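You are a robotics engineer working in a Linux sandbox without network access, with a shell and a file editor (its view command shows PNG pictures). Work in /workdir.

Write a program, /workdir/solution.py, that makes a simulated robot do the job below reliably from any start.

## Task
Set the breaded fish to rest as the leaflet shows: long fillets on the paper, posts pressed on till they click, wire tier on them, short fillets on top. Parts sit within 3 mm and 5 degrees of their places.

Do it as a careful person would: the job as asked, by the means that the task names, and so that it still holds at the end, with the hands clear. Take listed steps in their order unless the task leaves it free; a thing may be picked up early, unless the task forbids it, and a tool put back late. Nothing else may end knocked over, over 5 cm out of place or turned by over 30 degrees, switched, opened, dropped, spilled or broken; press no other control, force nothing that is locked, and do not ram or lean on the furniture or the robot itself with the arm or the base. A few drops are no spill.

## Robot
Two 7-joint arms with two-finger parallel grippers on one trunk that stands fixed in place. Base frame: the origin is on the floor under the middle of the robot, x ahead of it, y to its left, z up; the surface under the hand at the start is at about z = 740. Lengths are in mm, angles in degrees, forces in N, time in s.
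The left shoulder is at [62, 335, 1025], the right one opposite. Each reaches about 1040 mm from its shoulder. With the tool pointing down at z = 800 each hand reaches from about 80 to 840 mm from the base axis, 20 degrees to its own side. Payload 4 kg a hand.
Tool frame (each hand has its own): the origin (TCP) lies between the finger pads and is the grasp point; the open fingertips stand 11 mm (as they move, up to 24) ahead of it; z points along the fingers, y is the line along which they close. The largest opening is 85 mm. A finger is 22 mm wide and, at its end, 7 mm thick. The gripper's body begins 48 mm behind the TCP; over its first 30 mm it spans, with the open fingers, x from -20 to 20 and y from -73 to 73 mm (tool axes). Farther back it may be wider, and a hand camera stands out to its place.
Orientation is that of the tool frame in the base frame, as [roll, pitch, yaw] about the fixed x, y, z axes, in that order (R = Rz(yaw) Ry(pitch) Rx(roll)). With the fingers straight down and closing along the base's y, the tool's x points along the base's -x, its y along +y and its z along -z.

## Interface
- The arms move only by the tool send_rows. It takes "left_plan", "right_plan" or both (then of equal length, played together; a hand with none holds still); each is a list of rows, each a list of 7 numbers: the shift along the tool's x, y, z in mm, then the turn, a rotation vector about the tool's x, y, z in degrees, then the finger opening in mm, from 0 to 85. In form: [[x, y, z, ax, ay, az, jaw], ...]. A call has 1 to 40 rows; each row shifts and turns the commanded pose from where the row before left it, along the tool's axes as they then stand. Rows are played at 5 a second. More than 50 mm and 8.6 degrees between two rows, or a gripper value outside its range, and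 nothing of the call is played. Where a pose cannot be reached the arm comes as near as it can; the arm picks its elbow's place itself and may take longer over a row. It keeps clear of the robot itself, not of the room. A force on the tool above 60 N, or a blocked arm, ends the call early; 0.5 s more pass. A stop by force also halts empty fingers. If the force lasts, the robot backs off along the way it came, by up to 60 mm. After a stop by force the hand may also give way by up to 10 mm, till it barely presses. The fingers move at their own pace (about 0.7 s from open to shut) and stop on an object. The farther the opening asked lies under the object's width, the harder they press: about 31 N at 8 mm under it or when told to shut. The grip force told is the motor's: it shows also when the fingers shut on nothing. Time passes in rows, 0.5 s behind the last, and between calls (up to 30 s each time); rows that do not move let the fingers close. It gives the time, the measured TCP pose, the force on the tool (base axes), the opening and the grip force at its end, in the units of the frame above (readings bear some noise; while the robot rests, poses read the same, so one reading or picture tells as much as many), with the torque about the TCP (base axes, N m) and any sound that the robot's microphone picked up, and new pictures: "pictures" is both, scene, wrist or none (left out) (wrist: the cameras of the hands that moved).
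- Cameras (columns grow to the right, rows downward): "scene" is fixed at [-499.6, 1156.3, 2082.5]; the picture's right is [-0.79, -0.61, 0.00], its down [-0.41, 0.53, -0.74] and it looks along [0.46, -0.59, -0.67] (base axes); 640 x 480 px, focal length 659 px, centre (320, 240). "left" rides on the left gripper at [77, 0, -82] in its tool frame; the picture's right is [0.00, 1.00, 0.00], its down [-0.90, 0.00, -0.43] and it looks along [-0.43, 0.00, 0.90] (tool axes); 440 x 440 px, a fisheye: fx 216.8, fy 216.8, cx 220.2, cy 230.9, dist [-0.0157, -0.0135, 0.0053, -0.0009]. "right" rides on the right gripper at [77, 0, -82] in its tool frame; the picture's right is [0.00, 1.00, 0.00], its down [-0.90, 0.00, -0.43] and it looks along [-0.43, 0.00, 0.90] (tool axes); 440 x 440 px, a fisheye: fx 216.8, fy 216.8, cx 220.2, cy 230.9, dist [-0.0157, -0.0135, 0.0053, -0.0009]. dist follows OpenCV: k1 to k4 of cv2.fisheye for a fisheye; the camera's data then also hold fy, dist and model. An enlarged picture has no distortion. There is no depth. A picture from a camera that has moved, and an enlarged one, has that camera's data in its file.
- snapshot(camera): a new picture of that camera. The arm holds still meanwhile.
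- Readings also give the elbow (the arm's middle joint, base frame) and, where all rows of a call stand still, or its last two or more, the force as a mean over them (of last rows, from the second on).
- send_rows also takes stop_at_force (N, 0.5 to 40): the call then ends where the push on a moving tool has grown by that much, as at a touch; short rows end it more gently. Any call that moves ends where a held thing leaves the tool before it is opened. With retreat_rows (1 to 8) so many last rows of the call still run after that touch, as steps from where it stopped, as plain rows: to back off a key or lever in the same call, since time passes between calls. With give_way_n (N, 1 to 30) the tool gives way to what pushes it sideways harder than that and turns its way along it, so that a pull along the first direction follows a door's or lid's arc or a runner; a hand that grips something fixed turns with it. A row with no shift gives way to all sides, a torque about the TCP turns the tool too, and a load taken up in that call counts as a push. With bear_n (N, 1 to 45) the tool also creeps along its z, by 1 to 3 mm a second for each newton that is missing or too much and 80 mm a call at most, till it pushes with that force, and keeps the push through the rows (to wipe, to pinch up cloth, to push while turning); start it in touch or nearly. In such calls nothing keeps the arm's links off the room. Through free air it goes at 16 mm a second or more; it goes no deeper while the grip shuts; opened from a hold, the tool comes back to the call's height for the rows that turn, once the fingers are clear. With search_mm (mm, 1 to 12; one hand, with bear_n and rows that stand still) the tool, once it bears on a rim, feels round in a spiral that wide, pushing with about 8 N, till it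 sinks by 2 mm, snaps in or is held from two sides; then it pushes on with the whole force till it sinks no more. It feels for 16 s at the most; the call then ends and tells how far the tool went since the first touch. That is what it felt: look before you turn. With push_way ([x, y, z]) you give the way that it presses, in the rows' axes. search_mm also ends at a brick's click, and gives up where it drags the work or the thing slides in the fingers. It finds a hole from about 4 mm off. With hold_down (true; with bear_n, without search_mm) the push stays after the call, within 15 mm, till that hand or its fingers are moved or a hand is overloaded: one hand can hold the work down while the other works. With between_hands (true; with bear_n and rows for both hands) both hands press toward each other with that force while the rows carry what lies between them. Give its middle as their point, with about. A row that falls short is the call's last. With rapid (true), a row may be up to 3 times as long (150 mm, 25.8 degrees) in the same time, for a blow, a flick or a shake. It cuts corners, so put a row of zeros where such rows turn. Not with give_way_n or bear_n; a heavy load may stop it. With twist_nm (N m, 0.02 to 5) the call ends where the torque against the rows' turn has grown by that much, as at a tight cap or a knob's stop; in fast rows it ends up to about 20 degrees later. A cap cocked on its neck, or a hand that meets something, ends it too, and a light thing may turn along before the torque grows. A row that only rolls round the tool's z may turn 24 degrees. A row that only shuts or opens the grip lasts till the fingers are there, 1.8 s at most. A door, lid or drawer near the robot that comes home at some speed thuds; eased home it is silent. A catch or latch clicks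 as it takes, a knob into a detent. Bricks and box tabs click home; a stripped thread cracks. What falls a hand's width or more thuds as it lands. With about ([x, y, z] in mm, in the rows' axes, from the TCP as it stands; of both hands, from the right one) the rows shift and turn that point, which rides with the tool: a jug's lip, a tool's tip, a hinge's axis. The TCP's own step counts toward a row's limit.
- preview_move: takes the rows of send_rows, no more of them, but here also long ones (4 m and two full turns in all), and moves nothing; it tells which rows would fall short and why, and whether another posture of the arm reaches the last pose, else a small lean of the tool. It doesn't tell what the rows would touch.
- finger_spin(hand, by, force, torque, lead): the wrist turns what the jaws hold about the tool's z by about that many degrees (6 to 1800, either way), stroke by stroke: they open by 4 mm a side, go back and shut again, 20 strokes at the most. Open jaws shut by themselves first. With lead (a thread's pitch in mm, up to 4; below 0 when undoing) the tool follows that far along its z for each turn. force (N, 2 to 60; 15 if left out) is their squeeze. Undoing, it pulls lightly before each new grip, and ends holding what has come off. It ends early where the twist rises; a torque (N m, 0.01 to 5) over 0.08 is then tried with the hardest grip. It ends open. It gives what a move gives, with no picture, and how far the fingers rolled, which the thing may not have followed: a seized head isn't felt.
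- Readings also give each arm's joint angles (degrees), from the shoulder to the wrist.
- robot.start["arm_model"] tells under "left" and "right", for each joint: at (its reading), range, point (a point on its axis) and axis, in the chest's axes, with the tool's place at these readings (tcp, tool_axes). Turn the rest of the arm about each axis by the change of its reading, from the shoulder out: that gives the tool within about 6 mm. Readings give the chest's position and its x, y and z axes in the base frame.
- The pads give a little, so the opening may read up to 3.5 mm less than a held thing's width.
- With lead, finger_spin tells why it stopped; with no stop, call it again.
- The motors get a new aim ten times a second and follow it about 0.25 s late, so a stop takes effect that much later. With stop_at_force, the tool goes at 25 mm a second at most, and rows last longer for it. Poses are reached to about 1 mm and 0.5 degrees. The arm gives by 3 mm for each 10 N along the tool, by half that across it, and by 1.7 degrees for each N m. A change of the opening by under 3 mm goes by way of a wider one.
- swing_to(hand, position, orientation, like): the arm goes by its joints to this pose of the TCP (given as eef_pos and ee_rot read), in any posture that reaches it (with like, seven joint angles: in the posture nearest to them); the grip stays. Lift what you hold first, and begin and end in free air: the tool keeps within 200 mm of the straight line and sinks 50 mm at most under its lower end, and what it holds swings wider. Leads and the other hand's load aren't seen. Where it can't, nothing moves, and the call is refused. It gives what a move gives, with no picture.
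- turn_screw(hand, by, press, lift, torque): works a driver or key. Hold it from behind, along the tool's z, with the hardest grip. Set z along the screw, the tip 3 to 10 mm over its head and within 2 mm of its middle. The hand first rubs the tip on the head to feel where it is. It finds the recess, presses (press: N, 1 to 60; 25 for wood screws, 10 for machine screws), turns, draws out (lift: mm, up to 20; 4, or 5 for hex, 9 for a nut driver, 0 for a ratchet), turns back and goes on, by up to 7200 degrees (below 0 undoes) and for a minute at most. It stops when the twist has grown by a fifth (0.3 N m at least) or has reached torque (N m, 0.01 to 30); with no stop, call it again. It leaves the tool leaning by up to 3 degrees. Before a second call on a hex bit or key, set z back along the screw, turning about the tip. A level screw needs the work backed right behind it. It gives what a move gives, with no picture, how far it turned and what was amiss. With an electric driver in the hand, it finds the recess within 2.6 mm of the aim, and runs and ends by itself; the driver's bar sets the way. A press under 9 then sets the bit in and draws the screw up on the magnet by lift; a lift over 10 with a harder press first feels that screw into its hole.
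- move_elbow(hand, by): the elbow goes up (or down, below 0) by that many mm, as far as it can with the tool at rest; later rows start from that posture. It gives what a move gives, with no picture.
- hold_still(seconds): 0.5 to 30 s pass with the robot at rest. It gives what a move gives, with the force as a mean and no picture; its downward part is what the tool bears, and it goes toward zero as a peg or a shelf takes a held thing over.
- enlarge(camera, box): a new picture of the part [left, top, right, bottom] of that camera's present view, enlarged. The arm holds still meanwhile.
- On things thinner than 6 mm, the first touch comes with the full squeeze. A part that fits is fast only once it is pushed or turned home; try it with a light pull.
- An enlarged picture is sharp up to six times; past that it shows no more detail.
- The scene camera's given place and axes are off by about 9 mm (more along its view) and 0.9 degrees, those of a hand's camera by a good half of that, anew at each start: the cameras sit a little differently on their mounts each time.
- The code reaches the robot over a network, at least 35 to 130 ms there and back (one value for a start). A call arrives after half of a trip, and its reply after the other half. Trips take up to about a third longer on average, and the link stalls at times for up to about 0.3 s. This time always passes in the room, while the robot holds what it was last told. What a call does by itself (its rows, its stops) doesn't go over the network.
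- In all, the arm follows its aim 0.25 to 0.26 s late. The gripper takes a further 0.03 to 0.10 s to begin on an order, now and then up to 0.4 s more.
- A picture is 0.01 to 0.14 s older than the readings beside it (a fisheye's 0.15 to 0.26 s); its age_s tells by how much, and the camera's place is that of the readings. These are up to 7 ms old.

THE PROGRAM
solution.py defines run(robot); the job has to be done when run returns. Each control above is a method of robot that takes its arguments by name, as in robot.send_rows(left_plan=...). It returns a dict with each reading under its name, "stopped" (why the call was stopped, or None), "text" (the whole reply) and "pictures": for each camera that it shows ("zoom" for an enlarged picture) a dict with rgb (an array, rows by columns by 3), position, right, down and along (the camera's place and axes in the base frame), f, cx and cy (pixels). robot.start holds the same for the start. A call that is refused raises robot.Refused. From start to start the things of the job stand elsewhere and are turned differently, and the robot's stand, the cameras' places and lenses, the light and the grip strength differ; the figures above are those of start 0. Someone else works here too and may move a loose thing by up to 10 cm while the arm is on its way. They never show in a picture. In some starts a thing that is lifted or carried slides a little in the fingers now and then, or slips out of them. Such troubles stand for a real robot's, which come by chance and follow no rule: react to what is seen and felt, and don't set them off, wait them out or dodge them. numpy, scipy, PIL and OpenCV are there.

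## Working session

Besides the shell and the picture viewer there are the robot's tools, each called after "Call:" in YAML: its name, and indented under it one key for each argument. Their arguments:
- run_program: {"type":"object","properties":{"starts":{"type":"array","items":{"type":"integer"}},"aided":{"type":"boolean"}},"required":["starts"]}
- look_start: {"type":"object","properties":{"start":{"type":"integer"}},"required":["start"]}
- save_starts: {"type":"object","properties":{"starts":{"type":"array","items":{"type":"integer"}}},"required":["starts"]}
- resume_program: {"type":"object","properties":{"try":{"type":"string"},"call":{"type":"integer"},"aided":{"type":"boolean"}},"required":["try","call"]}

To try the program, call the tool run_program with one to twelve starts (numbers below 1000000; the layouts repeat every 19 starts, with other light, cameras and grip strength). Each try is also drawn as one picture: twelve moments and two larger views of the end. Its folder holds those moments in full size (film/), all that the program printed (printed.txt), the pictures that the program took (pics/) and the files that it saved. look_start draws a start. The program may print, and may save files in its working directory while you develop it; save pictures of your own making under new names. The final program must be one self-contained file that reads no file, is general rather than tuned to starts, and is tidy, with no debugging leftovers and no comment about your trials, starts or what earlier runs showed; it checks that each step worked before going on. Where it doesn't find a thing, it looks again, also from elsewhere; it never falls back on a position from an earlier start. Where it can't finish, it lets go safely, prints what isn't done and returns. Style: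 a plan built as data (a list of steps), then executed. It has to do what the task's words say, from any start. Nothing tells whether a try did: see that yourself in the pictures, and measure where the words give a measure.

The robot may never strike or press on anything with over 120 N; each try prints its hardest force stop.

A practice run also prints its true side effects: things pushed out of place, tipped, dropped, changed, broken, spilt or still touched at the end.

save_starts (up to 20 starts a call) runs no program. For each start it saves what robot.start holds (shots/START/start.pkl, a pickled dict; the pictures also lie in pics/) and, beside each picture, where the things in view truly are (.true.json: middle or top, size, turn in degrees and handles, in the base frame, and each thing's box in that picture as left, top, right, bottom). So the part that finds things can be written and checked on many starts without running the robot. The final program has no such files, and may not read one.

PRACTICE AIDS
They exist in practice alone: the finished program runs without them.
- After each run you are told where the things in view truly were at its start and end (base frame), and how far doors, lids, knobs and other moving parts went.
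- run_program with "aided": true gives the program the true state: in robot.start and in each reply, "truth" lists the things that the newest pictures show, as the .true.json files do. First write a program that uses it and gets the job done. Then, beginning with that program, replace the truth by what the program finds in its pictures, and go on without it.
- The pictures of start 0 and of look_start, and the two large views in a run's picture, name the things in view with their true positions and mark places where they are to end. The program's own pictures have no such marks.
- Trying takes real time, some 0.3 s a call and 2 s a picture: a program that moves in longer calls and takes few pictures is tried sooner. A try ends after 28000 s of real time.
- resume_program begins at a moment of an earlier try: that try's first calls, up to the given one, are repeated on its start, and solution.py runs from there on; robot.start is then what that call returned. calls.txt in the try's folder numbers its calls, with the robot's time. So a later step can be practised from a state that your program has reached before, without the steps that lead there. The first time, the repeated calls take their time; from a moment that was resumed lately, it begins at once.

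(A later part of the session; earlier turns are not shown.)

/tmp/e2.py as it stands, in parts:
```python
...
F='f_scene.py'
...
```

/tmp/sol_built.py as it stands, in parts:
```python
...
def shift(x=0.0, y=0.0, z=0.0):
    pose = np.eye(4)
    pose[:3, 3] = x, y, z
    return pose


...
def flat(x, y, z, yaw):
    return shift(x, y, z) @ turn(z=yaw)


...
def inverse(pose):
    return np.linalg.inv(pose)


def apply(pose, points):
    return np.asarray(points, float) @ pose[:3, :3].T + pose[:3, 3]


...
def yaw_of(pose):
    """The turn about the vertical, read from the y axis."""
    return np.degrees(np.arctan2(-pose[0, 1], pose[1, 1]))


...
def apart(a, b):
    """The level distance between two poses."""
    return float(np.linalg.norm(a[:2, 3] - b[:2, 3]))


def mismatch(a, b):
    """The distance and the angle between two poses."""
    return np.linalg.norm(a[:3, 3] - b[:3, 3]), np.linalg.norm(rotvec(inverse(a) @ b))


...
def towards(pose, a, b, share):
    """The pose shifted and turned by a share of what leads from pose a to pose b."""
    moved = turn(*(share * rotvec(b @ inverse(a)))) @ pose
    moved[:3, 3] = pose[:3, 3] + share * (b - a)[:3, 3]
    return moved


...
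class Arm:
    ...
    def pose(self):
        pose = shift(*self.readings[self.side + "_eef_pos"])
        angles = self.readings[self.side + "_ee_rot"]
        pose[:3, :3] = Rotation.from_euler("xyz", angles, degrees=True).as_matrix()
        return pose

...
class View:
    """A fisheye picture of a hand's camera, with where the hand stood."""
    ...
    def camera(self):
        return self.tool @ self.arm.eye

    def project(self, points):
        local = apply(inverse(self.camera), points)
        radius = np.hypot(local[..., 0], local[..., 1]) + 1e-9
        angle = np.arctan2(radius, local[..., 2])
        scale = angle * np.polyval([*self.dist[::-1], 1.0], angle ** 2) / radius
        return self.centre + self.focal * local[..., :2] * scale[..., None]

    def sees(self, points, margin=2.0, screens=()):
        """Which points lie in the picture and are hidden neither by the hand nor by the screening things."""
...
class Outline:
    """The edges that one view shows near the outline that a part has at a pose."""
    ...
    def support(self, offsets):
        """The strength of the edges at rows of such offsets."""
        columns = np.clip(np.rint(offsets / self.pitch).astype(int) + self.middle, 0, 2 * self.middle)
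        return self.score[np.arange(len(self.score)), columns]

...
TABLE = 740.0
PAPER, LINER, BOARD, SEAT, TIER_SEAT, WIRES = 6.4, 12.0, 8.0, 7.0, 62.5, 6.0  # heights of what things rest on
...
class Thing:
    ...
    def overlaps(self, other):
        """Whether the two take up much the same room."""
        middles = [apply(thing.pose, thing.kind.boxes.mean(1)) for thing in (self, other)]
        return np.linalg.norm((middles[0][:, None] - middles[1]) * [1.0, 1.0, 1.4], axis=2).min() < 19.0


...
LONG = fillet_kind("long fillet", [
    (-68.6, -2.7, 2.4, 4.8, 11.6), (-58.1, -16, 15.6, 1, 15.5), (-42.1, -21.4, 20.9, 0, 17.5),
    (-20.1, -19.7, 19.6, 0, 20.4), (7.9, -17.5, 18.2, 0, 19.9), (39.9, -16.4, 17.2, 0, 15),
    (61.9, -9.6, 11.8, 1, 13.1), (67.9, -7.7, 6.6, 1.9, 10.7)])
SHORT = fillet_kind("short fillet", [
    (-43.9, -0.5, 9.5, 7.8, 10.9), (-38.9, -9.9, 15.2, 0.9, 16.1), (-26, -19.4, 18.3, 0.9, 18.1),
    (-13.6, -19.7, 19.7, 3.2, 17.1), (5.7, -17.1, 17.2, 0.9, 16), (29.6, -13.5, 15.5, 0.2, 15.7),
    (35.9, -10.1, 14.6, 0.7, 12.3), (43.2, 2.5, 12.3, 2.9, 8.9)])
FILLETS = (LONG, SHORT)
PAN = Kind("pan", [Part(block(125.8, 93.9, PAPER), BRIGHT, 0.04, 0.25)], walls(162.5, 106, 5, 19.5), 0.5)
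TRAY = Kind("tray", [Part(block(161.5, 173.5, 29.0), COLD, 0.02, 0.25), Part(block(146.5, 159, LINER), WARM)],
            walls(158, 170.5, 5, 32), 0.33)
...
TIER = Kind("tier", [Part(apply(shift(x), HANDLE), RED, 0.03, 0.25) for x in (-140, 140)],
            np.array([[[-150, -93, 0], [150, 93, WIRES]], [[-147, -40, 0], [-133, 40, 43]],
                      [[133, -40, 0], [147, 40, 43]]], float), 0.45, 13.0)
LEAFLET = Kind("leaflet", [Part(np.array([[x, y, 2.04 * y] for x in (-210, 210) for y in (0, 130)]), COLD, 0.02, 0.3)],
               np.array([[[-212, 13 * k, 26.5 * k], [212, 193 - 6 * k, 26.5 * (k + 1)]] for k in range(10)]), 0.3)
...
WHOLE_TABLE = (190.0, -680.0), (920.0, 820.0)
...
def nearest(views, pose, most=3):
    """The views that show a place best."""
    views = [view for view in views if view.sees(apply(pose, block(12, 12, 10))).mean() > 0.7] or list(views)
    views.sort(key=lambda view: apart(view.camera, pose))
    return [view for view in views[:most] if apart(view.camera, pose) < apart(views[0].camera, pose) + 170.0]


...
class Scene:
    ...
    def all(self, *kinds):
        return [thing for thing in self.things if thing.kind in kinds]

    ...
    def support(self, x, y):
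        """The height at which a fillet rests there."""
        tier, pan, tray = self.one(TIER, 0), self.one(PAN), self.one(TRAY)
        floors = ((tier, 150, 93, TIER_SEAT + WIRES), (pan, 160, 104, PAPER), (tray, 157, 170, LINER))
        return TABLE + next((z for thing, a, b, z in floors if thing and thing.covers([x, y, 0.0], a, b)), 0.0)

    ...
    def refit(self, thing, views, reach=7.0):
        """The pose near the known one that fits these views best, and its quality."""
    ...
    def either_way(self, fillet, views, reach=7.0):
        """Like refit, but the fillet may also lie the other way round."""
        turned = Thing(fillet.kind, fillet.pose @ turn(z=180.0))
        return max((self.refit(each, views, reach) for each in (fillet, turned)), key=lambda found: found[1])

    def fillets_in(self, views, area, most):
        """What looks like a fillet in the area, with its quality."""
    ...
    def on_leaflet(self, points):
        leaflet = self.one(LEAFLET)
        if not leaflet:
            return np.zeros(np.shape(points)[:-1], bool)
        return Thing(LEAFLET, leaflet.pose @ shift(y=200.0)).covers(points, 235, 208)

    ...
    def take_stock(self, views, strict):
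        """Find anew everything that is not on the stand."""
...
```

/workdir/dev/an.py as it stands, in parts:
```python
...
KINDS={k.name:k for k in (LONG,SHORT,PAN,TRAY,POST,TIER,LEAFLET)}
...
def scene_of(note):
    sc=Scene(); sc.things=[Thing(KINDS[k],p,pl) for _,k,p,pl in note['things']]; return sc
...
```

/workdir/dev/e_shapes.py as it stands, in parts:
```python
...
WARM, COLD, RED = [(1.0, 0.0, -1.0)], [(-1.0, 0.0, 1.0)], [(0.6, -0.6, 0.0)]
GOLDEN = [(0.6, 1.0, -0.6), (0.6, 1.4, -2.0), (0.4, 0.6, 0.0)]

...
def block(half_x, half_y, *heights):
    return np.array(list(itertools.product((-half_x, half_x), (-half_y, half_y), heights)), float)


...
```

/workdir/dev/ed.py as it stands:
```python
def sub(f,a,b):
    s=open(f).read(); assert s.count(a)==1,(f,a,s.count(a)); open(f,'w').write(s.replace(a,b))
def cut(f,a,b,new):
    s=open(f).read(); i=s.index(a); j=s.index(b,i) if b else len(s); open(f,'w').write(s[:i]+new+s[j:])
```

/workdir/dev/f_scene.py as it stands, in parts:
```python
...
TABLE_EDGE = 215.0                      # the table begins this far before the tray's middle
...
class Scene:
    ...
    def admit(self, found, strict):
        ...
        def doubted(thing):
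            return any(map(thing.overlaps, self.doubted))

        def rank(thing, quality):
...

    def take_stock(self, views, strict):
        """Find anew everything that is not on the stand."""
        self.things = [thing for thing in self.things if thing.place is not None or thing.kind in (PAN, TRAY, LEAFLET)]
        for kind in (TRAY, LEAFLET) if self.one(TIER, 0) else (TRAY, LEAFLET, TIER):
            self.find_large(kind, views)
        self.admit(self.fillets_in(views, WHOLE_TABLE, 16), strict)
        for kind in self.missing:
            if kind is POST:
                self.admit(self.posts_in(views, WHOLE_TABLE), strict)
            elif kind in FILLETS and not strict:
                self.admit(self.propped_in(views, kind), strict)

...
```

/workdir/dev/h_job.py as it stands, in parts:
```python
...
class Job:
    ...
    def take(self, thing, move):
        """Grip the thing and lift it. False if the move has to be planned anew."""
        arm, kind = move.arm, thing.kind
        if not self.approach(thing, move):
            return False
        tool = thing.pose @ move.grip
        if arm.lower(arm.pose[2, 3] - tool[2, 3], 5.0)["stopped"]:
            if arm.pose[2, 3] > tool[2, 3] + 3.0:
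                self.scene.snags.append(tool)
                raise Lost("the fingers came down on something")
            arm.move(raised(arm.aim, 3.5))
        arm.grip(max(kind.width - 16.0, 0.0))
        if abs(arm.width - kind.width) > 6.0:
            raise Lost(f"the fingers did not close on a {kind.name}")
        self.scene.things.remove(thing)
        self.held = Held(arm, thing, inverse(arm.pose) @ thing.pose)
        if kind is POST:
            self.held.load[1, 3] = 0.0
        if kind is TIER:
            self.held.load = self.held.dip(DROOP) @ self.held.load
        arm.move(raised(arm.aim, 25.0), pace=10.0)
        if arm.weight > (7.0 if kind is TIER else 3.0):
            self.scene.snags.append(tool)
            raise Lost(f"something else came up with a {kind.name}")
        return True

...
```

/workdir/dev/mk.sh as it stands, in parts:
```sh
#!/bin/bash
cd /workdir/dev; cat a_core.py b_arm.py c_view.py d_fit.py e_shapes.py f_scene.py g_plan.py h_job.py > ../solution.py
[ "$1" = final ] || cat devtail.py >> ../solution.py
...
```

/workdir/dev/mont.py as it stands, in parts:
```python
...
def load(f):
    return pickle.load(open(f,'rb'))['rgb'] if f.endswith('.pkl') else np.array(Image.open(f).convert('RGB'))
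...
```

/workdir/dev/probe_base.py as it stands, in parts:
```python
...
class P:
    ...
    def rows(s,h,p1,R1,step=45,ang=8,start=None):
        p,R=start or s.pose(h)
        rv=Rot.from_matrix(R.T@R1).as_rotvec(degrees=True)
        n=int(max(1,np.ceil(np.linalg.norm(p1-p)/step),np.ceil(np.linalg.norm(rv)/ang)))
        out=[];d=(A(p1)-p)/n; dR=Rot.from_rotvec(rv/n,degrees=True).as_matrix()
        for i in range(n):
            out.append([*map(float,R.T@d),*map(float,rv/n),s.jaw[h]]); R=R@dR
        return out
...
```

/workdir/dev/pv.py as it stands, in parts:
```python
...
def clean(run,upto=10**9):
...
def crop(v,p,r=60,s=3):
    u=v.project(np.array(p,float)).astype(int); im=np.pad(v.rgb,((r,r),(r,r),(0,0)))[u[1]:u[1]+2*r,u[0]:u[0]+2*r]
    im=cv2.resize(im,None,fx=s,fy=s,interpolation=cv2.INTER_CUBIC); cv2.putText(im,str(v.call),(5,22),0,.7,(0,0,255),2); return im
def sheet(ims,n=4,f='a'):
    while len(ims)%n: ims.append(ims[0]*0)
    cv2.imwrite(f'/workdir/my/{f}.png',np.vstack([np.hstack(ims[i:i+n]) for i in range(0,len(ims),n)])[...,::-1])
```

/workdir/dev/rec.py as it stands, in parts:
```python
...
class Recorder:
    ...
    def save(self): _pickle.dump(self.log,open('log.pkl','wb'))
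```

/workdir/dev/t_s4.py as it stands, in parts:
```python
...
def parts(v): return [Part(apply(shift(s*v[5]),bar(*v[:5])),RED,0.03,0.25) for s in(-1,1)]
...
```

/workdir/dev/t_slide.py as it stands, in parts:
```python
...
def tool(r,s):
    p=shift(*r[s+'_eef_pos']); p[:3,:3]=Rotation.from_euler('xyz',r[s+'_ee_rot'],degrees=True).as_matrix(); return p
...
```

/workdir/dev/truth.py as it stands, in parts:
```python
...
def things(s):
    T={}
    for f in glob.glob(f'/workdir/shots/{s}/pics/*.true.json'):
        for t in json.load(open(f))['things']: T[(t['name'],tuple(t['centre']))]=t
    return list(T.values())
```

View /workdir/my/a.png

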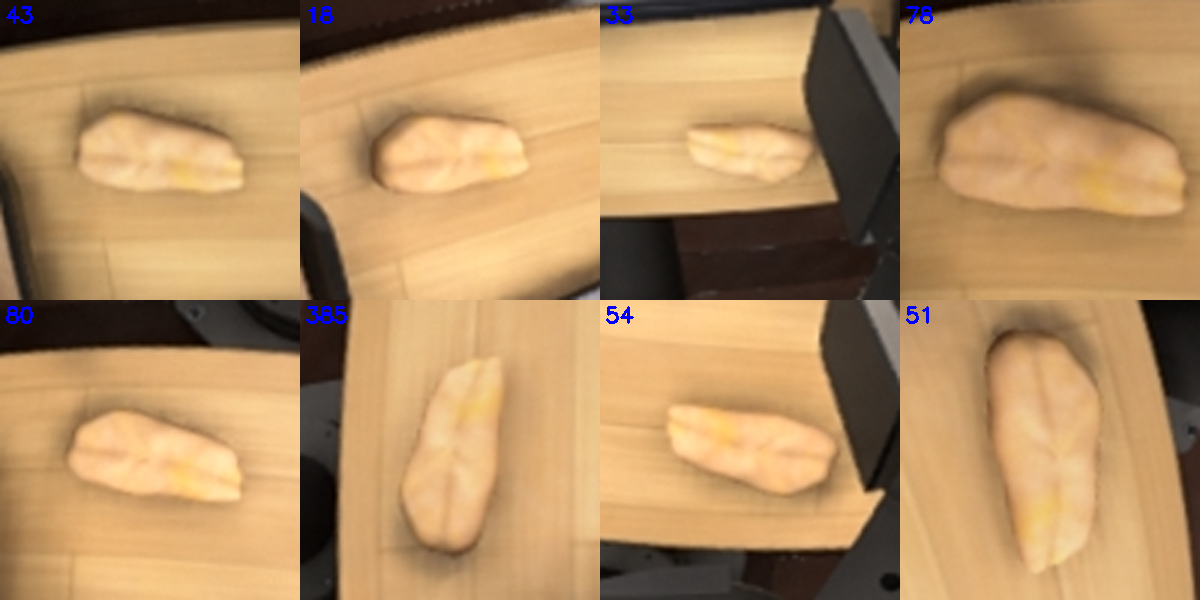

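```bash
cd /workdir/dev; export OMP_NUM_THREADS=1 OPENBLAS_NUM_THREADS=1; mkdir -p /workdir/sets; cat > mkset.py <<'E'
"""first-round and calibration views of runs, small files"""
from pv import *
def pack(v): return {**v.__dict__,'arm':v.arm.side,'image':None,'truth':None,'rgb':cv2.imencode('.png',v.rgb)[1].tobytes()}
for run in sys.argv[1:]:
    out=f'/workdir/sets/{run}.pkl'
    if os.path.exists(out): continue
    try:
        if os.path.exists(f'/workdir/runs/{run}/log.pkl'):
            g=load(run); n=[n for n in g.notes if n['name']=='take_stock'][0]; first=[g.by[c] for _,c in n['args'][0]]
            rest=[v for v in g.views if v.call<=n['calls'][1] and v not in first][-16:]; sc=scene_of(n)
        else:
            sc,first,views=clean(run,200); rest=views[len(first):len(first)+16]; sc.take_stock(first,True)
        eyes={v.arm.side:v.arm.eye for v in first}
        pickle.dump(dict(eyes=eyes,things=[('T',t.kind.name,t.pose,None) for t in sc.things],first=[pack(v) for v in first],rest=[pack(v) for v in rest]),open(out,'wb'))
    except Exception as e: print(run,'failed',repr(e))
E
cat > sets.py <<'E'
from pv import *
def opened(f):
    D=pickle.load(open(f,'rb')); arms={s:types.SimpleNamespace(side=s,eye=e) for s,e in D['eyes'].items()}
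    def un(d):
        v=View.__new__(View); v.__dict__.update(d); v.arm=arms[d['arm']]; v.rgb=cv2.imdecode(np.frombuffer(d['rgb'],np.uint8),1); v.image=np.log(v.rgb.astype(np.float32)+12.0); return v
    n=int(f.split('start')[1][:-4])
    true=[Thing(LONG if 'long' in t['name'] else SHORT,flat(*t['centre'][:2],TABLE+LINER*(t['centre'][2]>756),t['yaw'])) for t in things(n%19) if 'fillet' in t['name']]
    return scene_of(D),[un(d) for d in D['first']],[un(d) for d in D['rest']],true
FILES=sorted(glob.glob('/workdir/sets/*.pkl'))
E
cd ../runs; A=$(ls -d 025_* ; for f in 01[5-7]*/log.pkl; do dirname $f; done); B=$(ls -d 027_*; for f in 019*/log.pkl 02*/log.pkl; do dirname $f; done | grep -v '026_start24[478]\|026_start274'); cd ../dev
(for r in $A; do python3 mkset.py $r; done) > /tmp/a.txt 2>&1 &
(for r in $B; do python3 mkset.py $r; done) > /tmp/b.txt 2>&1 & wait; cat /tmp/a.txt /tmp/b.txt; ls /workdir/sets | sed 's/.*start//;s/.pkl//' | sort -n | uniq -c | awk '{printf "%s(%s) ",$2,$1}'; du -sh /workdir/sets
```

```text
019_start221 failed IndexError('list index out of range')
58(1) 65(1) 71(1) 74(1) 79(1) 80(1) 82(1) 91(2) 95(1) 96(1) 100(1) 102(1) 103(1) 104(1) 105(1) 106(1) 108(1) 111(1) 112(1) 113(1) 221(1) 224(1) 225(1) 230(1) 232(1) 233(1) 234(1) 240(2) 241(1) 242(2) 243(1) 250(1) 260(1) 261(1) 262(1) 263(1) 264(1) 265(1) 266(1) 267(1) 268(1) 269(1) 270(1) 271(1) 272(1) 273(1) 291(1) 292(1) 293(1) 294(1) 295(1) 296(1) 297(1) 298(1) 299(1) 300(1) 301(1) 302(1) 411M	/workdir/sets
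```

```bash
cd /workdir/dev; export OMP_NUM_THREADS=1 OPENBLAS_NUM_THREADS=1; cat > t_tone1.py <<'E'
from sets import *
part=int(sys.argv[1]); out=[]
def slopes_at(v,t,sc):
    P=t.kind.parts[0]; got=[]
    for tone in np.eye(3):
        o=Outline(v,replace(P,tones=[tone]),t.pose,2.5,sc.screens); got.append(o.fall[:,o.middle])
    return np.stack(got,1)
for f in FILES[part::2]:
    sc,first,rest,true=opened(f)
    for t in true:
        near=nearest(first+rest,t.pose,5); p,q=sc.refit(t,near)
        if mismatch(p,t.pose)[0]>3 or mismatch(p,t.pose)[1]>3: print(f[-16:],t.kind.name,t.pose[:3,3],'moved?',np.round(mismatch(p,t.pose),1),round(q,2)); continue
        t.pose=towards(p,p,t.pose,.3)
        out.append(dict(f=f[14:-4],kind=t.kind.name,at=t.pose[:3,3],S=[slopes_at(v,t,sc) for v in nearest(first,t.pose)]))
pickle.dump(out,open(f'/tmp/tone{part}.pkl','wb'))
E
timeout 500 python3 t_tone1.py 0 > /tmp/a.txt & timeout 500 python3 t_tone1.py 1 >/tmp/b.txt; wait; cat /tmp/a.txt /tmp/b.txt | head -20; cat /tmp/a.txt /tmp/b.txt | wc -l
cat > t_tone2.py <<'E'
import pickle,numpy as np,itertools
np.set_printoptions(precision=2,suppress=True,linewidth=160)
D=sum((pickle.load(open(f'/tmp/tone{i}.pkl','rb')) for i in (0,1)),[])
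G=[(0.6, 1.0, -0.6), (0.6, 1.4, -2.0), (0.4, 0.6, 0.0)]
def q(S,T):
    f=(S@np.transpose(T)).max(1); s=np.sort(f/(abs(f)+.02)); return s[:len(s)//3].mean()
def report(T):
    r=[]
    for table in (True,False):
        d=[x for x in D if (x['at'][2]<745)==table]
        m=[q(np.concatenate(x['S']),T) for x in d]; s=[q(S,T) for x in d for S in x['S'] if len(S)>40]
        r.append(f"{'table' if table else 'liner'} {len(d)} multi {np.percentile(m,[0,2,10,50])} single {np.percentile(s,[0,2,10,50])}")
    return ' | '.join(r)
print(report(G))
for t in [(1,-1,0),(2,-2,0),(3,-3,0),(2,-1,0),(3,-2,0),(4,-3,0),(4,-4,0),(3,-3,1),(4,-5,1),(4,-5,1.5),(4,-6,2),(5,-5,0),(1,-1,1),(1,0,0)]: print(t,report(G+[t]))
E
python3 t_tone2.py
```

```text
/015_start71.pkl short fillet [ 587. -489.  740.] moved? [3.9 2. ] 0.61
/015_start82.pkl long fillet [ 408. -379.  740.] moved? [4.5 1.8] 0.57
016_start100.pkl short fillet [ 508. -445.  740.] moved? [3.8 4.3] 0.55
016_start103.pkl short fillet [ 531. -396.  740.] moved? [3.8 3.3] 0.6
016_start105.pkl short fillet [ 529. -384.  752.] moved? [2.  3.9] 0.61
016_start105.pkl short fillet [ 565. -548.  740.] moved? [3.4 4. ] 0.54
016_start112.pkl long fillet [ 645. -203.  752.] moved? [3.5 1.4] 0.63
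016_start112.pkl short fillet [ 471. -266.  752.] moved? [0.5 4.2] 0.6
016_start112.pkl short fillet [ 369. -259.  740.] moved? [0.8 3. ] 0.62
/016_start95.pkl short fillet [ 371. -266.  752.] moved? [1.3 3.1] 0.61
/020_start91.pkl short fillet [ 449. -392.  740.] moved? [5.  4.7] 0.58
022_start230.pkl long fillet [ 455. -487.  740.] moved? [4.4 2.3] 0.63
022_start240.pkl long fillet [ 501. -431.  740.] moved? [3.  1.8] 0.63
024_start242.pkl short fillet [ 587. -489.  740.] moved? [3.4 1.6] 0.64
024_start250.pkl short fillet [ 397. -373.  752.] moved? [1.  3.2] 0.61
025_start261.pkl long fillet [ 661. -176.  752.] moved? [3.1 1.8] 0.63
025_start265.pkl short fillet [ 417. -267.  752.] moved? [3.8 2.2] 0.56
025_start265.pkl short fillet [ 484. -453.  740.] moved? [4.2 3.6] 0.48
025_start265.pkl short fillet [ 421. -352.  752.] moved? [3.8 2.2] 0.59
025_start271.pkl short fillet [ 508. -445.  740.] moved? [4.7 3.3] 0.57
56
table 77 multi [0.38 0.43 0.47 0.58] single [0.24 0.37 0.44 0.58] | liner 355 multi [0.52 0.57 0.59 0.63] single [0.49 0.54 0.58 0.64]
(1, -1, 0) table 77 multi [0.39 0.43 0.48 0.58] single [0.27 0.38 0.44 0.58] | liner 355 multi [0.52 0.57 0.59 0.63] single [0.49 0.54 0.58 0.64]
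(2, -2, 0) table 77 multi [0.41 0.46 0.49 0.59] single [0.34 0.4  0.46 0.59] | liner 355 multi [0.52 0.57 0.59 0.63] single [0.49 0.54 0.58 0.64]
(3, -3, 0) table 77 multi [0.44 0.49 0.53 0.6 ] single [0.34 0.44 0.49 0.61] | liner 355 multi [0.52 0.57 0.59 0.63] single [0.49 0.54 0.58 0.64]
(2, -1, 0) table 77 multi [0.4  0.49 0.52 0.61] single [0.33 0.41 0.48 0.62] | liner 355 multi [0.52 0.57 0.6  0.63] single [0.49 0.54 0.58 0.64]
(3, -2, 0) table 77 multi [0.42 0.5  0.57 0.63] single [0.34 0.44 0.53 0.65] | liner 355 multi [0.53 0.58 0.6  0.64] single [0.49 0.54 0.59 0.64]
(4, -3, 0) table 77 multi [0.44 0.52 0.6  0.66] single [0.35 0.45 0.56 0.67] | liner 355 multi [0.53 0.58 0.61 0.65] single [0.49 0.55 0.59 0.65]
(4, -4, 0) table 77 multi [0.45 0.5  0.55 0.62] single [0.34 0.45 0.52 0.63] | liner 355 multi [0.52 0.57 0.6  0.63] single [0.49 0.54 0.58 0.64]
(3, -3, 1) table 77 multi [0.44 0.51 0.55 0.62] single [0.34 0.45 0.52 0.63] | liner 355 multi [0.52 0.57 0.59 0.63] single [0.49 0.54 0.58 0.64]
(4, -5, 1) table 77 multi [0.46 0.5  0.55 0.61] single [0.35 0.46 0.52 0.62] | liner 355 multi [0.52 0.57 0.59 0.63] single [0.49 0.54 0.58 0.64]
(4, -5, 1.5) table 77 multi [0.46 0.51 0.56 0.61] single [0.35 0.47 0.52 0.62] | liner 355 multi [0.52 0.57 0.59 0.63] single [0.49 0.54 0.58 0.64]
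(4, -6, 2) table 77 multi [0.47 0.51 0.54 0.6 ] single [0.37 0.47 0.51 0.61] | liner 355 multi [0.52 0.57 0.59 0.63] single [0.49 0.54 0.58 0.64]
(5, -5, 0) table 77 multi [0.46 0.51 0.57 0.64] single [0.35 0.47 0.54 0.64] | liner 355 multi [0.52 0.58 0.6  0.64] single [0.49 0.54 0.59 0.64]
(1, -1, 1) table 77 multi [0.43 0.45 0.49 0.59] single [0.32 0.4  0.46 0.59] | liner 355 multi [0.52 0.57 0.59 0.63] single [0.49 0.54 0.58 0.64]
(1, 0, 0) table 77 multi [0.39 0.45 0.48 0.59] single [0.29 0.38 0.45 0.59] | liner 355 multi [0.52 0.57 0.59 0.63] single [0.49 0.54 0.58 0.64]
```

```bash
cd /workdir/dev; export OMP_NUM_THREADS=1 OPENBLAS_NUM_THREADS=1; cat > t_tone3.py <<'E'
from sets import *
part=int(sys.argv[1]); G=[(0.6, 1.0, -0.6), (0.6, 1.4, -2.0), (0.4, 0.6, 0.0)]
V=eval(sys.argv[2]); out={k:[] for k in V}; scan0=S.scan
for f in FILES[part::2]:
    sc,first,rest,true=opened(f); sc.things=sc.all(PAN,TRAY,LEAFLET,TIER); memo={}
    def scan1(parts,*a):
        key=(len(parts[0].points),parts[0].points[:,1].max(),tuple(parts[0].tones[0]))
        if key not in memo: memo[key]=scan0(parts,*a)
        return memo[key]
    S.scan=scan1
    for name,T in V.items():
        for k in FILLETS: k.parts[0].tones=T
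        found=[(t,q) for t,q in sc.fillets_in(first,WHOLE_TABLE,16) if not sc.on_leaflet(t.pose[:3,3])]
        false=max([(q,*t.pose[:3,3].round()) for t,q in found if not any(map(t.overlaps,true))],default=(0,0,0,0)); rows=[]
        for t in true:
            c=[(q,n) for n,q in found if n.overlaps(t)]
            q,n=max(c,key=lambda e:e[0]) if c else (0,t)
            ok=bool(c) and n.kind is t.kind and mismatch(n.pose,t.pose)[0]<9 and mismatch(n.pose,t.pose)[1]<12
            rows.append((t.pose[2,3]<745,q-.04*(n.kind is LONG),ok,*mismatch(n.pose,t.pose),*t.pose[:2,3]))
        out[name].append((f[14:-4],false,rows))
pickle.dump(out,open(f'/tmp/tone3_{part}.pkl','wb'))
E
cat > t_tone4.py <<'E'
import pickle,numpy as np,sys
np.set_printoptions(precision=2,suppress=True,linewidth=200)
A,B=(pickle.load(open(f'/tmp/tone3_{i}.pkl','rb')) for i in (0,1))
for k in A:
    R=A[k]+B[k]; F=np.array([r[1] for r in R]); T=np.array([x for r in R for x in r[2]],float); s=f'{k}: false {np.percentile(F[:,0],[50,90,98,100])}'
    for tb in (1,0):
        t=T[T[:,0]==tb]; g=t[t[:,2]==1]; s+=f"\n   {'table' if tb else 'liner'} wrong {len(t)-len(g)}/{len(t)} q {np.percentile(g[:,1],[0,2,10,50])} err {np.percentile(g[:,3],[50,90,100])} ang {np.percentile(g[:,4],[50,90,100])}"
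    print(s)
    if sys.argv[1:]==[k]:
        for r in R:
            for x in r[2]:
                if not x[2] or x[1]<.5: print('     ',r[0],np.array(x,float))
            if r[1][0]>.42: print('      FALSE',r[0],np.array(r[1]))
E
V='{"old":G,"a":G+[(3,-2,0)],"b":G+[(3,-3,1)],"c":G+[(4,-4,0)],"d":G+[(4,-5,1.5)],"e":G+[(4,-4,.8)]}'
timeout 570 python3 t_tone3.py 0 "$V" & timeout 570 python3 t_tone3.py 1 "$V"; wait; python3 t_tone4.py old
```

```text
old: false [0.34 0.41 0.46 0.54]
   table wrong 0/114 q [0.36 0.42 0.47 0.59] err [1.99 4.22 5.29] ang [1.42 3.85 6.04]
   liner wrong 6/374 q [0.51 0.56 0.59 0.63] err [0.96 1.96 5.62] ang [0.6  1.75 6.29]
      FALSE 015_start58 [  0.44 324.    28.   740.  ]
      016_start103 [  1.     0.49   1.     1.62   0.02 437.   127.  ]
      FALSE 016_start103 [  0.54 402.   615.   740.  ]
      016_start95 [   0.      0.12    0.     56.77   95.48  379.   -334.  ]
      FALSE 019_start225 [  0.47 266.   544.   740.  ]
      020_start232 [  1.     0.49   1.     1.19   2.77 422.    56.  ]
      022_start230 [  1.     0.47   1.     0.96   0.54 656.   -82.  ]
      022_start230 [   0.    0.    0.    0.    0.  429. -334.]
      024_start242 [   0.      0.59    0.      2.44  177.69  661.   -176.  ]
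      025_start265 [   1.      0.44    1.      4.64    0.1   484.   -453.  ]
      025_start267 [  1.     0.48   1.     1.5    2.16 451.     3.  ]
      026_start273 [  1.     0.48   1.     0.16   3.52 402.   -64.  ]
      027_start292 [  1.     0.42   1.     0.91   2.33 402.   -64.  ]
      027_start294 [  1.     0.46   1.     2.     0.4  410.   -45.  ]
      015_start65 [  1.     0.36   1.     1.91   0.12 437.   127.  ]
      016_start102 [  1.     0.49   1.     0.9    2.03 402.   -64.  ]
      016_start104 [  1.     0.47   1.     1.13   0.43 410.   -45.  ]
      016_start104 [   0.    0.    0.    0.    0.  471. -352.]
      016_start113 [   1.      0.45    1.      3.29    0.46  484.   -453.  ]
      025_start262 [  1.     0.47   1.     1.6    0.66 392.    44.  ]
      025_start266 [   0.      0.17    0.     56.74   95.5   379.   -334.  ]
      025_start268 [  1.     0.44   1.     1.     1.   656.   -82.  ]
      025_start268 [   0.    0.    0.    0.    0.  429. -334.]
      025_start270 [  1.     0.48   1.     1.38   0.25 422.    56.  ]
      027_start291 [   1.      0.48    1.      5.      1.43  408.   -379.  ]
      027_start293 [  1.     0.39   1.     2.06   1.74 437.   127.  ]
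      027_start295 [   1.      0.42    1.      2.49    0.7   462.   -149.  ]
      027_start295 [   1.      0.44    1.      1.53    1.6   565.   -548.  ]
a: false [0.37 0.45 0.51 0.56]
   table wrong 0/114 q [0.42 0.49 0.57 0.64] err [1.49 3.65 5.03] ang [1.29 3.01 5.85]
   liner wrong 6/374 q [0.51 0.57 0.6  0.64] err [0.92 1.95 5.59] ang [0.58 1.57 6.34]
b: false [0.38 0.48 0.53 0.56]
   table wrong 0/114 q [0.43 0.49 0.56 0.63] err [1.63 3.86 5.35] ang [1.24 3.41 6.2 ]
   liner wrong 6/374 q [0.51 0.56 0.59 0.63] err [0.96 1.97 5.62] ang [0.61 1.68 6.09]
c: false [0.39 0.49 0.52 0.54]
   table wrong 0/114 q [0.45 0.52 0.57 0.62] err [1.74 3.16 5.45] ang [1.03 3.06 5.74]
   liner wrong 6/374 q [0.51 0.57 0.59 0.63] err [0.99 2.01 5.62] ang [0.6  1.81 6.25]
d: false [0.39 0.5  0.53 0.54]
   table wrong 0/114 q [0.44 0.51 0.56 0.62] err [1.71 3.89 5.27] ang [1.2  3.65 5.93]
   liner wrong 6/374 q [0.51 0.56 0.59 0.63] err [0.96 1.96 5.62] ang [0.6  1.75 6.29]
e: false [0.39 0.49 0.54 0.56]
   table wrong 0/114 q [0.43 0.52 0.59 0.64] err [1.41 3.54 5.24] ang [1.15 2.9  6.72]
   liner wrong 7/374 q [0.51 0.56 0.59 0.63] err [0.96 1.97 5.7 ] ang [0.6  1.68 6.31]
```

```bash
cd /workdir/dev; export OMP_NUM_THREADS=1 OPENBLAS_NUM_THREADS=1; cat > t_tone5.py <<'E'
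from sets import *
A,B=(pickle.load(open(f'/tmp/tone3_{i}.pkl','rb')) for i in (0,1)); k=sys.argv[1]
R=sorted(A[k]+B[k],key=lambda r:-r[1][0])[:12]; ims=[]
W=sorted([(x[1],r[0],x[5],x[6]) for r in A[k]+B[k] for x in r[2] if x[0]])[:6]
for name,(q,x,y,z) in [r[:2] for r in R]+[(w[1],(w[0],w[2],w[3],740)) for w in W]:
    sc,first,rest,true=opened(f'/workdir/sets/{name}.pkl'); im=crop(nearest(first,shift(x,y,z))[0],[x,y,z+8],50,2); cv2.putText(im,f'{name[9:]} {q:.2f}',(5,190),0,.6,(0,0,255),2); ims.append(im)
sheet(ims,6)
E
python3 t_tone5.py e
```

```text
(no output)
```

View /workdir/my/a.png

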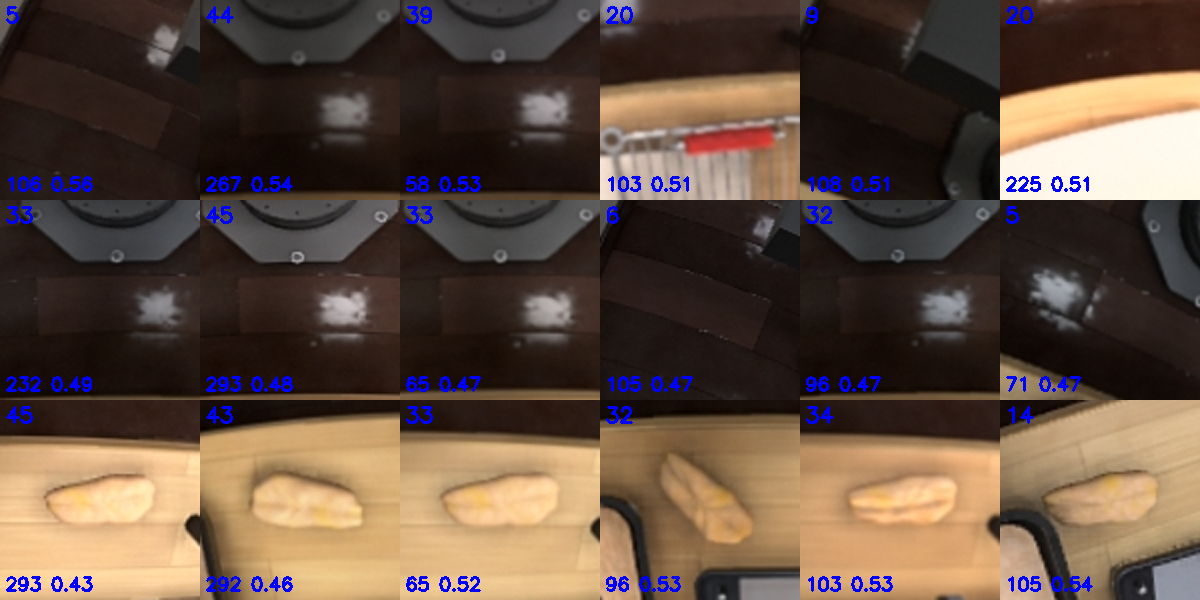

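```bash
cd /workdir/dev; export OMP_NUM_THREADS=1 OPENBLAS_NUM_THREADS=1; rm -rf /tmp/dev_bak_027; cp -r /workdir/dev /tmp/dev_bak_027; sed -i 's/if not sc.on_leaflet(t.pose\[:3,3\])\]/if not sc.on_leaflet(t.pose[:3,3]) and t.pose[0,3]>sc.one(TRAY).pose[0,3]-TABLE_EDGE]/' t_tone3.py
V='{"old":G,"a":G+[(3,-2,0)],"e":G+[(4,-4,.8)],"f":G+[(4,-3.5,.7)],"g":G[:2]+[(.5,.5,.5),(4,-4,.8)],"h":G[:2]+[(.6,.6,.8),(5,-5,.8)],"i":G[:2]+[(.5,.3,.6),(5,-4.5,0)]}'
timeout 570 python3 t_tone3.py 0 "$V" & timeout 570 python3 t_tone3.py 1 "$V"; wait; python3 t_tone4.py
```

```text
old: false [0.27 0.37 0.46 0.54]
   table wrong 0/114 q [0.36 0.42 0.47 0.59] err [1.99 4.22 5.29] ang [1.42 3.85 6.04]
   liner wrong 6/374 q [0.51 0.56 0.59 0.63] err [0.96 1.96 5.62] ang [0.6  1.75 6.29]
a: false [0.29 0.39 0.48 0.56]
   table wrong 0/114 q [0.42 0.49 0.57 0.64] err [1.49 3.65 5.03] ang [1.29 3.01 5.85]
   liner wrong 6/374 q [0.51 0.57 0.6  0.64] err [0.92 1.95 5.59] ang [0.58 1.57 6.34]
e: false [0.3  0.4  0.49 0.51]
   table wrong 0/114 q [0.43 0.52 0.59 0.64] err [1.41 3.54 5.24] ang [1.15 2.9  6.72]
   liner wrong 7/374 q [0.51 0.56 0.59 0.63] err [0.96 1.97 5.7 ] ang [0.6  1.68 6.31]
f: false [0.3  0.4  0.49 0.52]
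   table wrong 0/114 q [0.48 0.54 0.61 0.67] err [1.43 3.36 5.01] ang [1.33 2.93 5.51]
   liner wrong 6/374 q [0.51 0.57 0.6  0.64] err [0.96 1.94 5.66] ang [0.58 1.57 6.27]
g: false [0.34 0.47 0.52 0.54]
   table wrong 0/114 q [0.34 0.52 0.59 0.65] err [2.14 4.6  5.51] ang [1.66 3.56 6.48]
   liner wrong 6/374 q [0.5  0.56 0.59 0.63] err [1.27 2.56 6.2 ] ang [0.81 2.25 6.13]
h: false [0.38 0.52 0.58 0.58]
   table wrong 0/114 q [0.4  0.57 0.62 0.69] err [2.34 4.54 5.63] ang [1.88 3.93 6.39]
   liner wrong 9/374 q [0.5  0.54 0.58 0.64] err [1.65 3.19 6.72] ang [0.87 2.5  4.95]
i: false [0.35 0.45 0.54 0.56]
   table wrong 0/114 q [0.4  0.59 0.64 0.68] err [1.63 3.66 5.42] ang [1.22 3.34 6.53]
   liner wrong 7/374 q [0.52 0.57 0.6  0.64] err [1.09 2.32 6.16] ang [0.65 1.91 5.73]
```

```bash
cd /workdir/dev; export OMP_NUM_THREADS=1 OPENBLAS_NUM_THREADS=1; cat > t_tone6.py <<'E'
from show import *
G=[(0.6, 1.0, -0.6), (0.6, 1.4, -2.0), (0.4, 0.6, 0.0)]; V=[G,G+[(4,-3.5,.7)]]
g=load(sys.argv[1]); rng=np.random.default_rng(1); rows=[]
def both(f):
    r=[]
    for T in V:
        for k in FILLETS: k.parts[0].tones=T
        r.append(f())
    return r
for n in g.notes:
    if isinstance(n['out'],str) or not n['things']: continue
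    if n['name']=='watch' and 'fillet' in n['args'][0][1] and n['calls'][1]-n['calls'][0]==1:
        a=n['args'][0]; t=Thing(KINDS[a[1]],a[2]); z=round(a[2][2,3]-740); cls={0:0,12:1,6:2,68:3}.get(z,-1)
    elif n['name']=='see_load' and n['held'] and 'fillet' in n['held'][1]:
        v=[v for v in g.views if v.call<=n['calls'][1]][-1]; t=Thing(KINDS[n['held'][1]],v.tool@n['held'][2]); cls=4
    else: continue
    v=[v for v in g.views if v.call<=n['calls'][1]][-1]; sc=scene_of(n)
    (p0,q0),(p1,q1)=both(lambda:sc.refit(t,[v])); d=inverse(p0)@p1
    rows.append((cls,q0,q1,d[0,3],d[1,3],yaw_of(d)))
    if cls in(0,1):
        for _ in range(6):
            x,y=t.pose[:2,3]+rng.uniform(-70,70,2); e=Thing(SHORT,flat(x,y,sc.support(x,y),rng.uniform(0,360)))
            if not any(map(e.overlaps,sc.all(*FILLETS))):
                (p0,q0),(p1,q1)=both(lambda:sc.either_way(e,[v])); rows.append((5,q0,q1,0,0,0))
np.save(f'/tmp/t6_{sys.argv[1]}.npy',np.array(rows))
E
rm -f /tmp/t6_*; L=($(cd ../runs; for f in 01[5-9]*/log.pkl 02[0-4]*/log.pkl 026_start27[23]/log.pkl; do dirname $f; done)); echo ${#L[@]}
for p in 0 1; do (for ((i=p;i<${#L[@]};i+=2)); do timeout 100 python3 t_tone6.py ${L[i]} 2>&1 | tail -1; done) & done; wait
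python3 - <<'E'
import numpy as np,glob
np.set_printoptions(precision=2,suppress=True,linewidth=200)
R=np.concatenate([a for a in map(np.load,glob.glob('/tmp/t6_*.npy')) if len(a)])
for c,n in enumerate(['table','liner','paper','tier','held','false']):
    r=R[R[:,0]==c]; P=[0,2,10,50] if c<5 else [50,90,99,100]
    print(n,len(r),'old',np.percentile(r[:,1],P),'new',np.percentile(r[:,2],P),'shift mean',r[:,3:].mean(0),'sd',r[:,3:].std(0))
E
```

```text
38
table 206 old [0.5  0.52 0.59 0.69] new [0.5  0.61 0.69 0.77] shift mean [ 0.02  0.12 -0.12] sd [0.51 0.74 0.98]
liner 513 old [0.42 0.66 0.7  0.75] new [0.45 0.67 0.71 0.75] shift mean [0.   0.05 0.01] sd [0.09 0.18 0.19]
paper 185 old [0.89 0.9  0.9  0.91] new [0.9  0.9  0.91 0.92] shift mean [-0.04  0.06 -0.  ] sd [0.05 0.12 0.06]
tier 225 old [0.69 0.79 0.83 0.87] new [0.75 0.82 0.85 0.88] shift mean [-0.03 -0.   -0.04] sd [0.05 0.21 0.15]
held 641 old [0.33 0.47 0.65 0.83] new [0.41 0.51 0.68 0.84] shift mean [-0.02 -0.01  0.  ] sd [0.16 0.11 0.37]
false 1660 old [0.1  0.2  0.31 0.4 ] new [0.15 0.25 0.36 0.62] shift mean [0. 0. 0.] sd [0. 0. 0.]
```

```bash
cd /workdir/dev; export OMP_NUM_THREADS=1 OPENBLAS_NUM_THREADS=1; cat > /tmp/e1.py <<'E'
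import sys; sys.path.insert(0,'/workdir/dev')
from ed import *
sub('e_shapes.py','''GOLDEN = [(0.6, 1.0, -0.6), (0.6, 1.4, -2.0), (0.4, 0.6, 0.0)]''','''GOLDEN = [(0.6, 1.0, -0.6), (0.6, 1.4, -2.0), (0.4, 0.6, 0.0), (4.0, -3.5, 0.7)]  # the last one shows against wood''')
sub('f_scene.py','''            return any(map(thing.overlaps, self.doubted))
''','''            off_table = any(thing.pose[0, 3] < tray.pose[0, 3] - TABLE_EDGE for tray in self.all(TRAY))
            return off_table or any(map(thing.overlaps, self.doubted))
''')
sub('h_job.py','''        if abs(arm.width - kind.width) > 6.0:
''','''        if abs(arm.width - kind.width) > 6.0:
            self.scene.doubted.append(replace(thing))
''')
E
python3 /tmp/e1.py; cat > /tmp/v.py <<'E'
import sys; sys.path.insert(0,'/workdir/dev')
from pv import *
sc,first,views=clean('027_start292',1100)
sc.take_stock(first,True); print([(t.kind.name[:2],*t.pose[:2,3].round().tolist()) for t in sc.all(SHORT)])
close=[v for v in views if 108<v.call<175]; sc.take_stock(first+close,False); print(len(close),[(t.kind.name[:2],*t.pose[:2,3].round().tolist()) for t in sc.all(SHORT)])
T=Thing(SHORT,flat(402,-64,740,-10))
near=sorted([v for v in views if v.sees(apply(T.pose,block(12,12,10))).mean()>.7 and apart(v.camera,T.pose)<160],key=lambda v:v.call)
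for v in near: print(v.call,round(v.camera[2,3]),round(sc.either_way(T,[v])[1],2),end=' | ')
E
timeout 400 python3 -u /tmp/v.py
```

```text
[('sh', 471.0, -402.0), ('sh', 480.0, -197.0), ('sh', 423.0, -470.0)]
23 [('sh', 422.0, -471.0), ('sh', 471.0, -401.0), ('sh', 480.0, -196.0), ('sh', 675.0, -426.0)]
18 1044 0.55 | 43 1038 0.25 | 51 955 0.61 | 54 1058 0.6 | 78 957 0.63 | 80 1048 0.42 | 107 950 0.46 | 131 1009 0.38 | 139 1009 0.24 | 141 1003 0.41 | 320 973 0.51 | 343 1044 0.52 | 365 1039 0.29 | 383 1011 0.61 | 385 1011 0.5 | 391 1012 0.4 | 419 989 0.53 | 429 975 0.57 | 453 970 0.57 | 637 992 0.52 | 639 903 0.58 | 720 1044 0.51 | 742 1039 0.3 | 762 1043 0.52 | 786 1039 0.21 | 804 1010 0.45 | 811 1007 0.19 | 813 1005 0.42 | 857 975 0.69 | 867 994 0.58 | 869 996 0.57 | 878 975 0.62 | 888 991 0.6 | 902 1044 0.53 | 923 1039 0.29 | 941 1012 0.59 | 943 1010 0.5 | 949 1011 0.51 | 974 996 0.42 | 978 1010 0.47 | 987 1046 0.56 | 1004 1039 0.26 | 1021 1009 0.41 | 1029 1005 0.22 | 1031 1003 0.41 | 1064 1043 0.54 | 1086 1039 0.17 | 
```

```bash
cd /workdir/dev; export OMP_NUM_THREADS=1 OPENBLAS_NUM_THREADS=1; cat > /tmp/v.py <<'E'
import sys; sys.path.insert(0,'/workdir/dev')
from pv import *
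sc,first,views=clean('027_start292',400); by={v.call:v for v in views}
T=Thing(SHORT,flat(402,-64,740,-10)); ims=[]
for c in (43,139,131,80):
    v=by[c]; p,q=sc.refit(T,[v]); o=Outline(v,SHORT.parts[0],p,6,[]); r,s=36,5
    u=v.project(np.array([402,-64,750.])).astype(int); im=crop(v,[402,-64,750],r,s)
    for px,sco in zip(o.pixels,o.score[:,o.middle]): cv2.circle(im,tuple(np.rint((px-u+r+.5)*s-.5).astype(int).tolist()),2,(0,160,0) if sco>.45 else (255,0,0),-1)
    ims.append(im); print(c,round(q,2),'steps',o.steps[::2].round(1)); print('  low third',np.sort(o.score,0)[:24].mean(0)[::2])
sheet(ims)
E
timeout 400 python3 -u /tmp/v.py
```

```text
43 0.25 steps [-7.4 -5.9 -4.4 -2.9 -1.5  0.   1.5  2.9  4.4  5.9  7.4]
  low third [ 0.17  0.31  0.42  0.56  0.53  0.24  0.09 -0.07 -0.13 -0.15 -0.11]
139 0.24 steps [-7.1 -5.8 -4.5 -3.2 -1.9 -0.6  0.6  1.9  3.2  4.5  5.8  7.1]
  low third [ 0.12  0.26  0.35  0.5   0.57  0.39  0.12  0.06  0.03 -0.08 -0.19 -0.15]
131 0.38 steps [-7.1 -5.8 -4.5 -3.2 -1.9 -0.6  0.6  1.9  3.2  4.5  5.8  7.1]
  low third [ 0.1   0.26  0.39  0.48  0.56  0.47  0.25  0.11 -0.08 -0.11 -0.16 -0.1 ]
80 0.42 steps [-7.1 -5.7 -4.3 -2.8 -1.4  0.   1.4  2.8  4.3  5.7  7.1]
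  low third [ 0.08  0.18  0.35  0.49  0.5   0.4   0.23  0.06  0.04 -0.04 -0.07]
```

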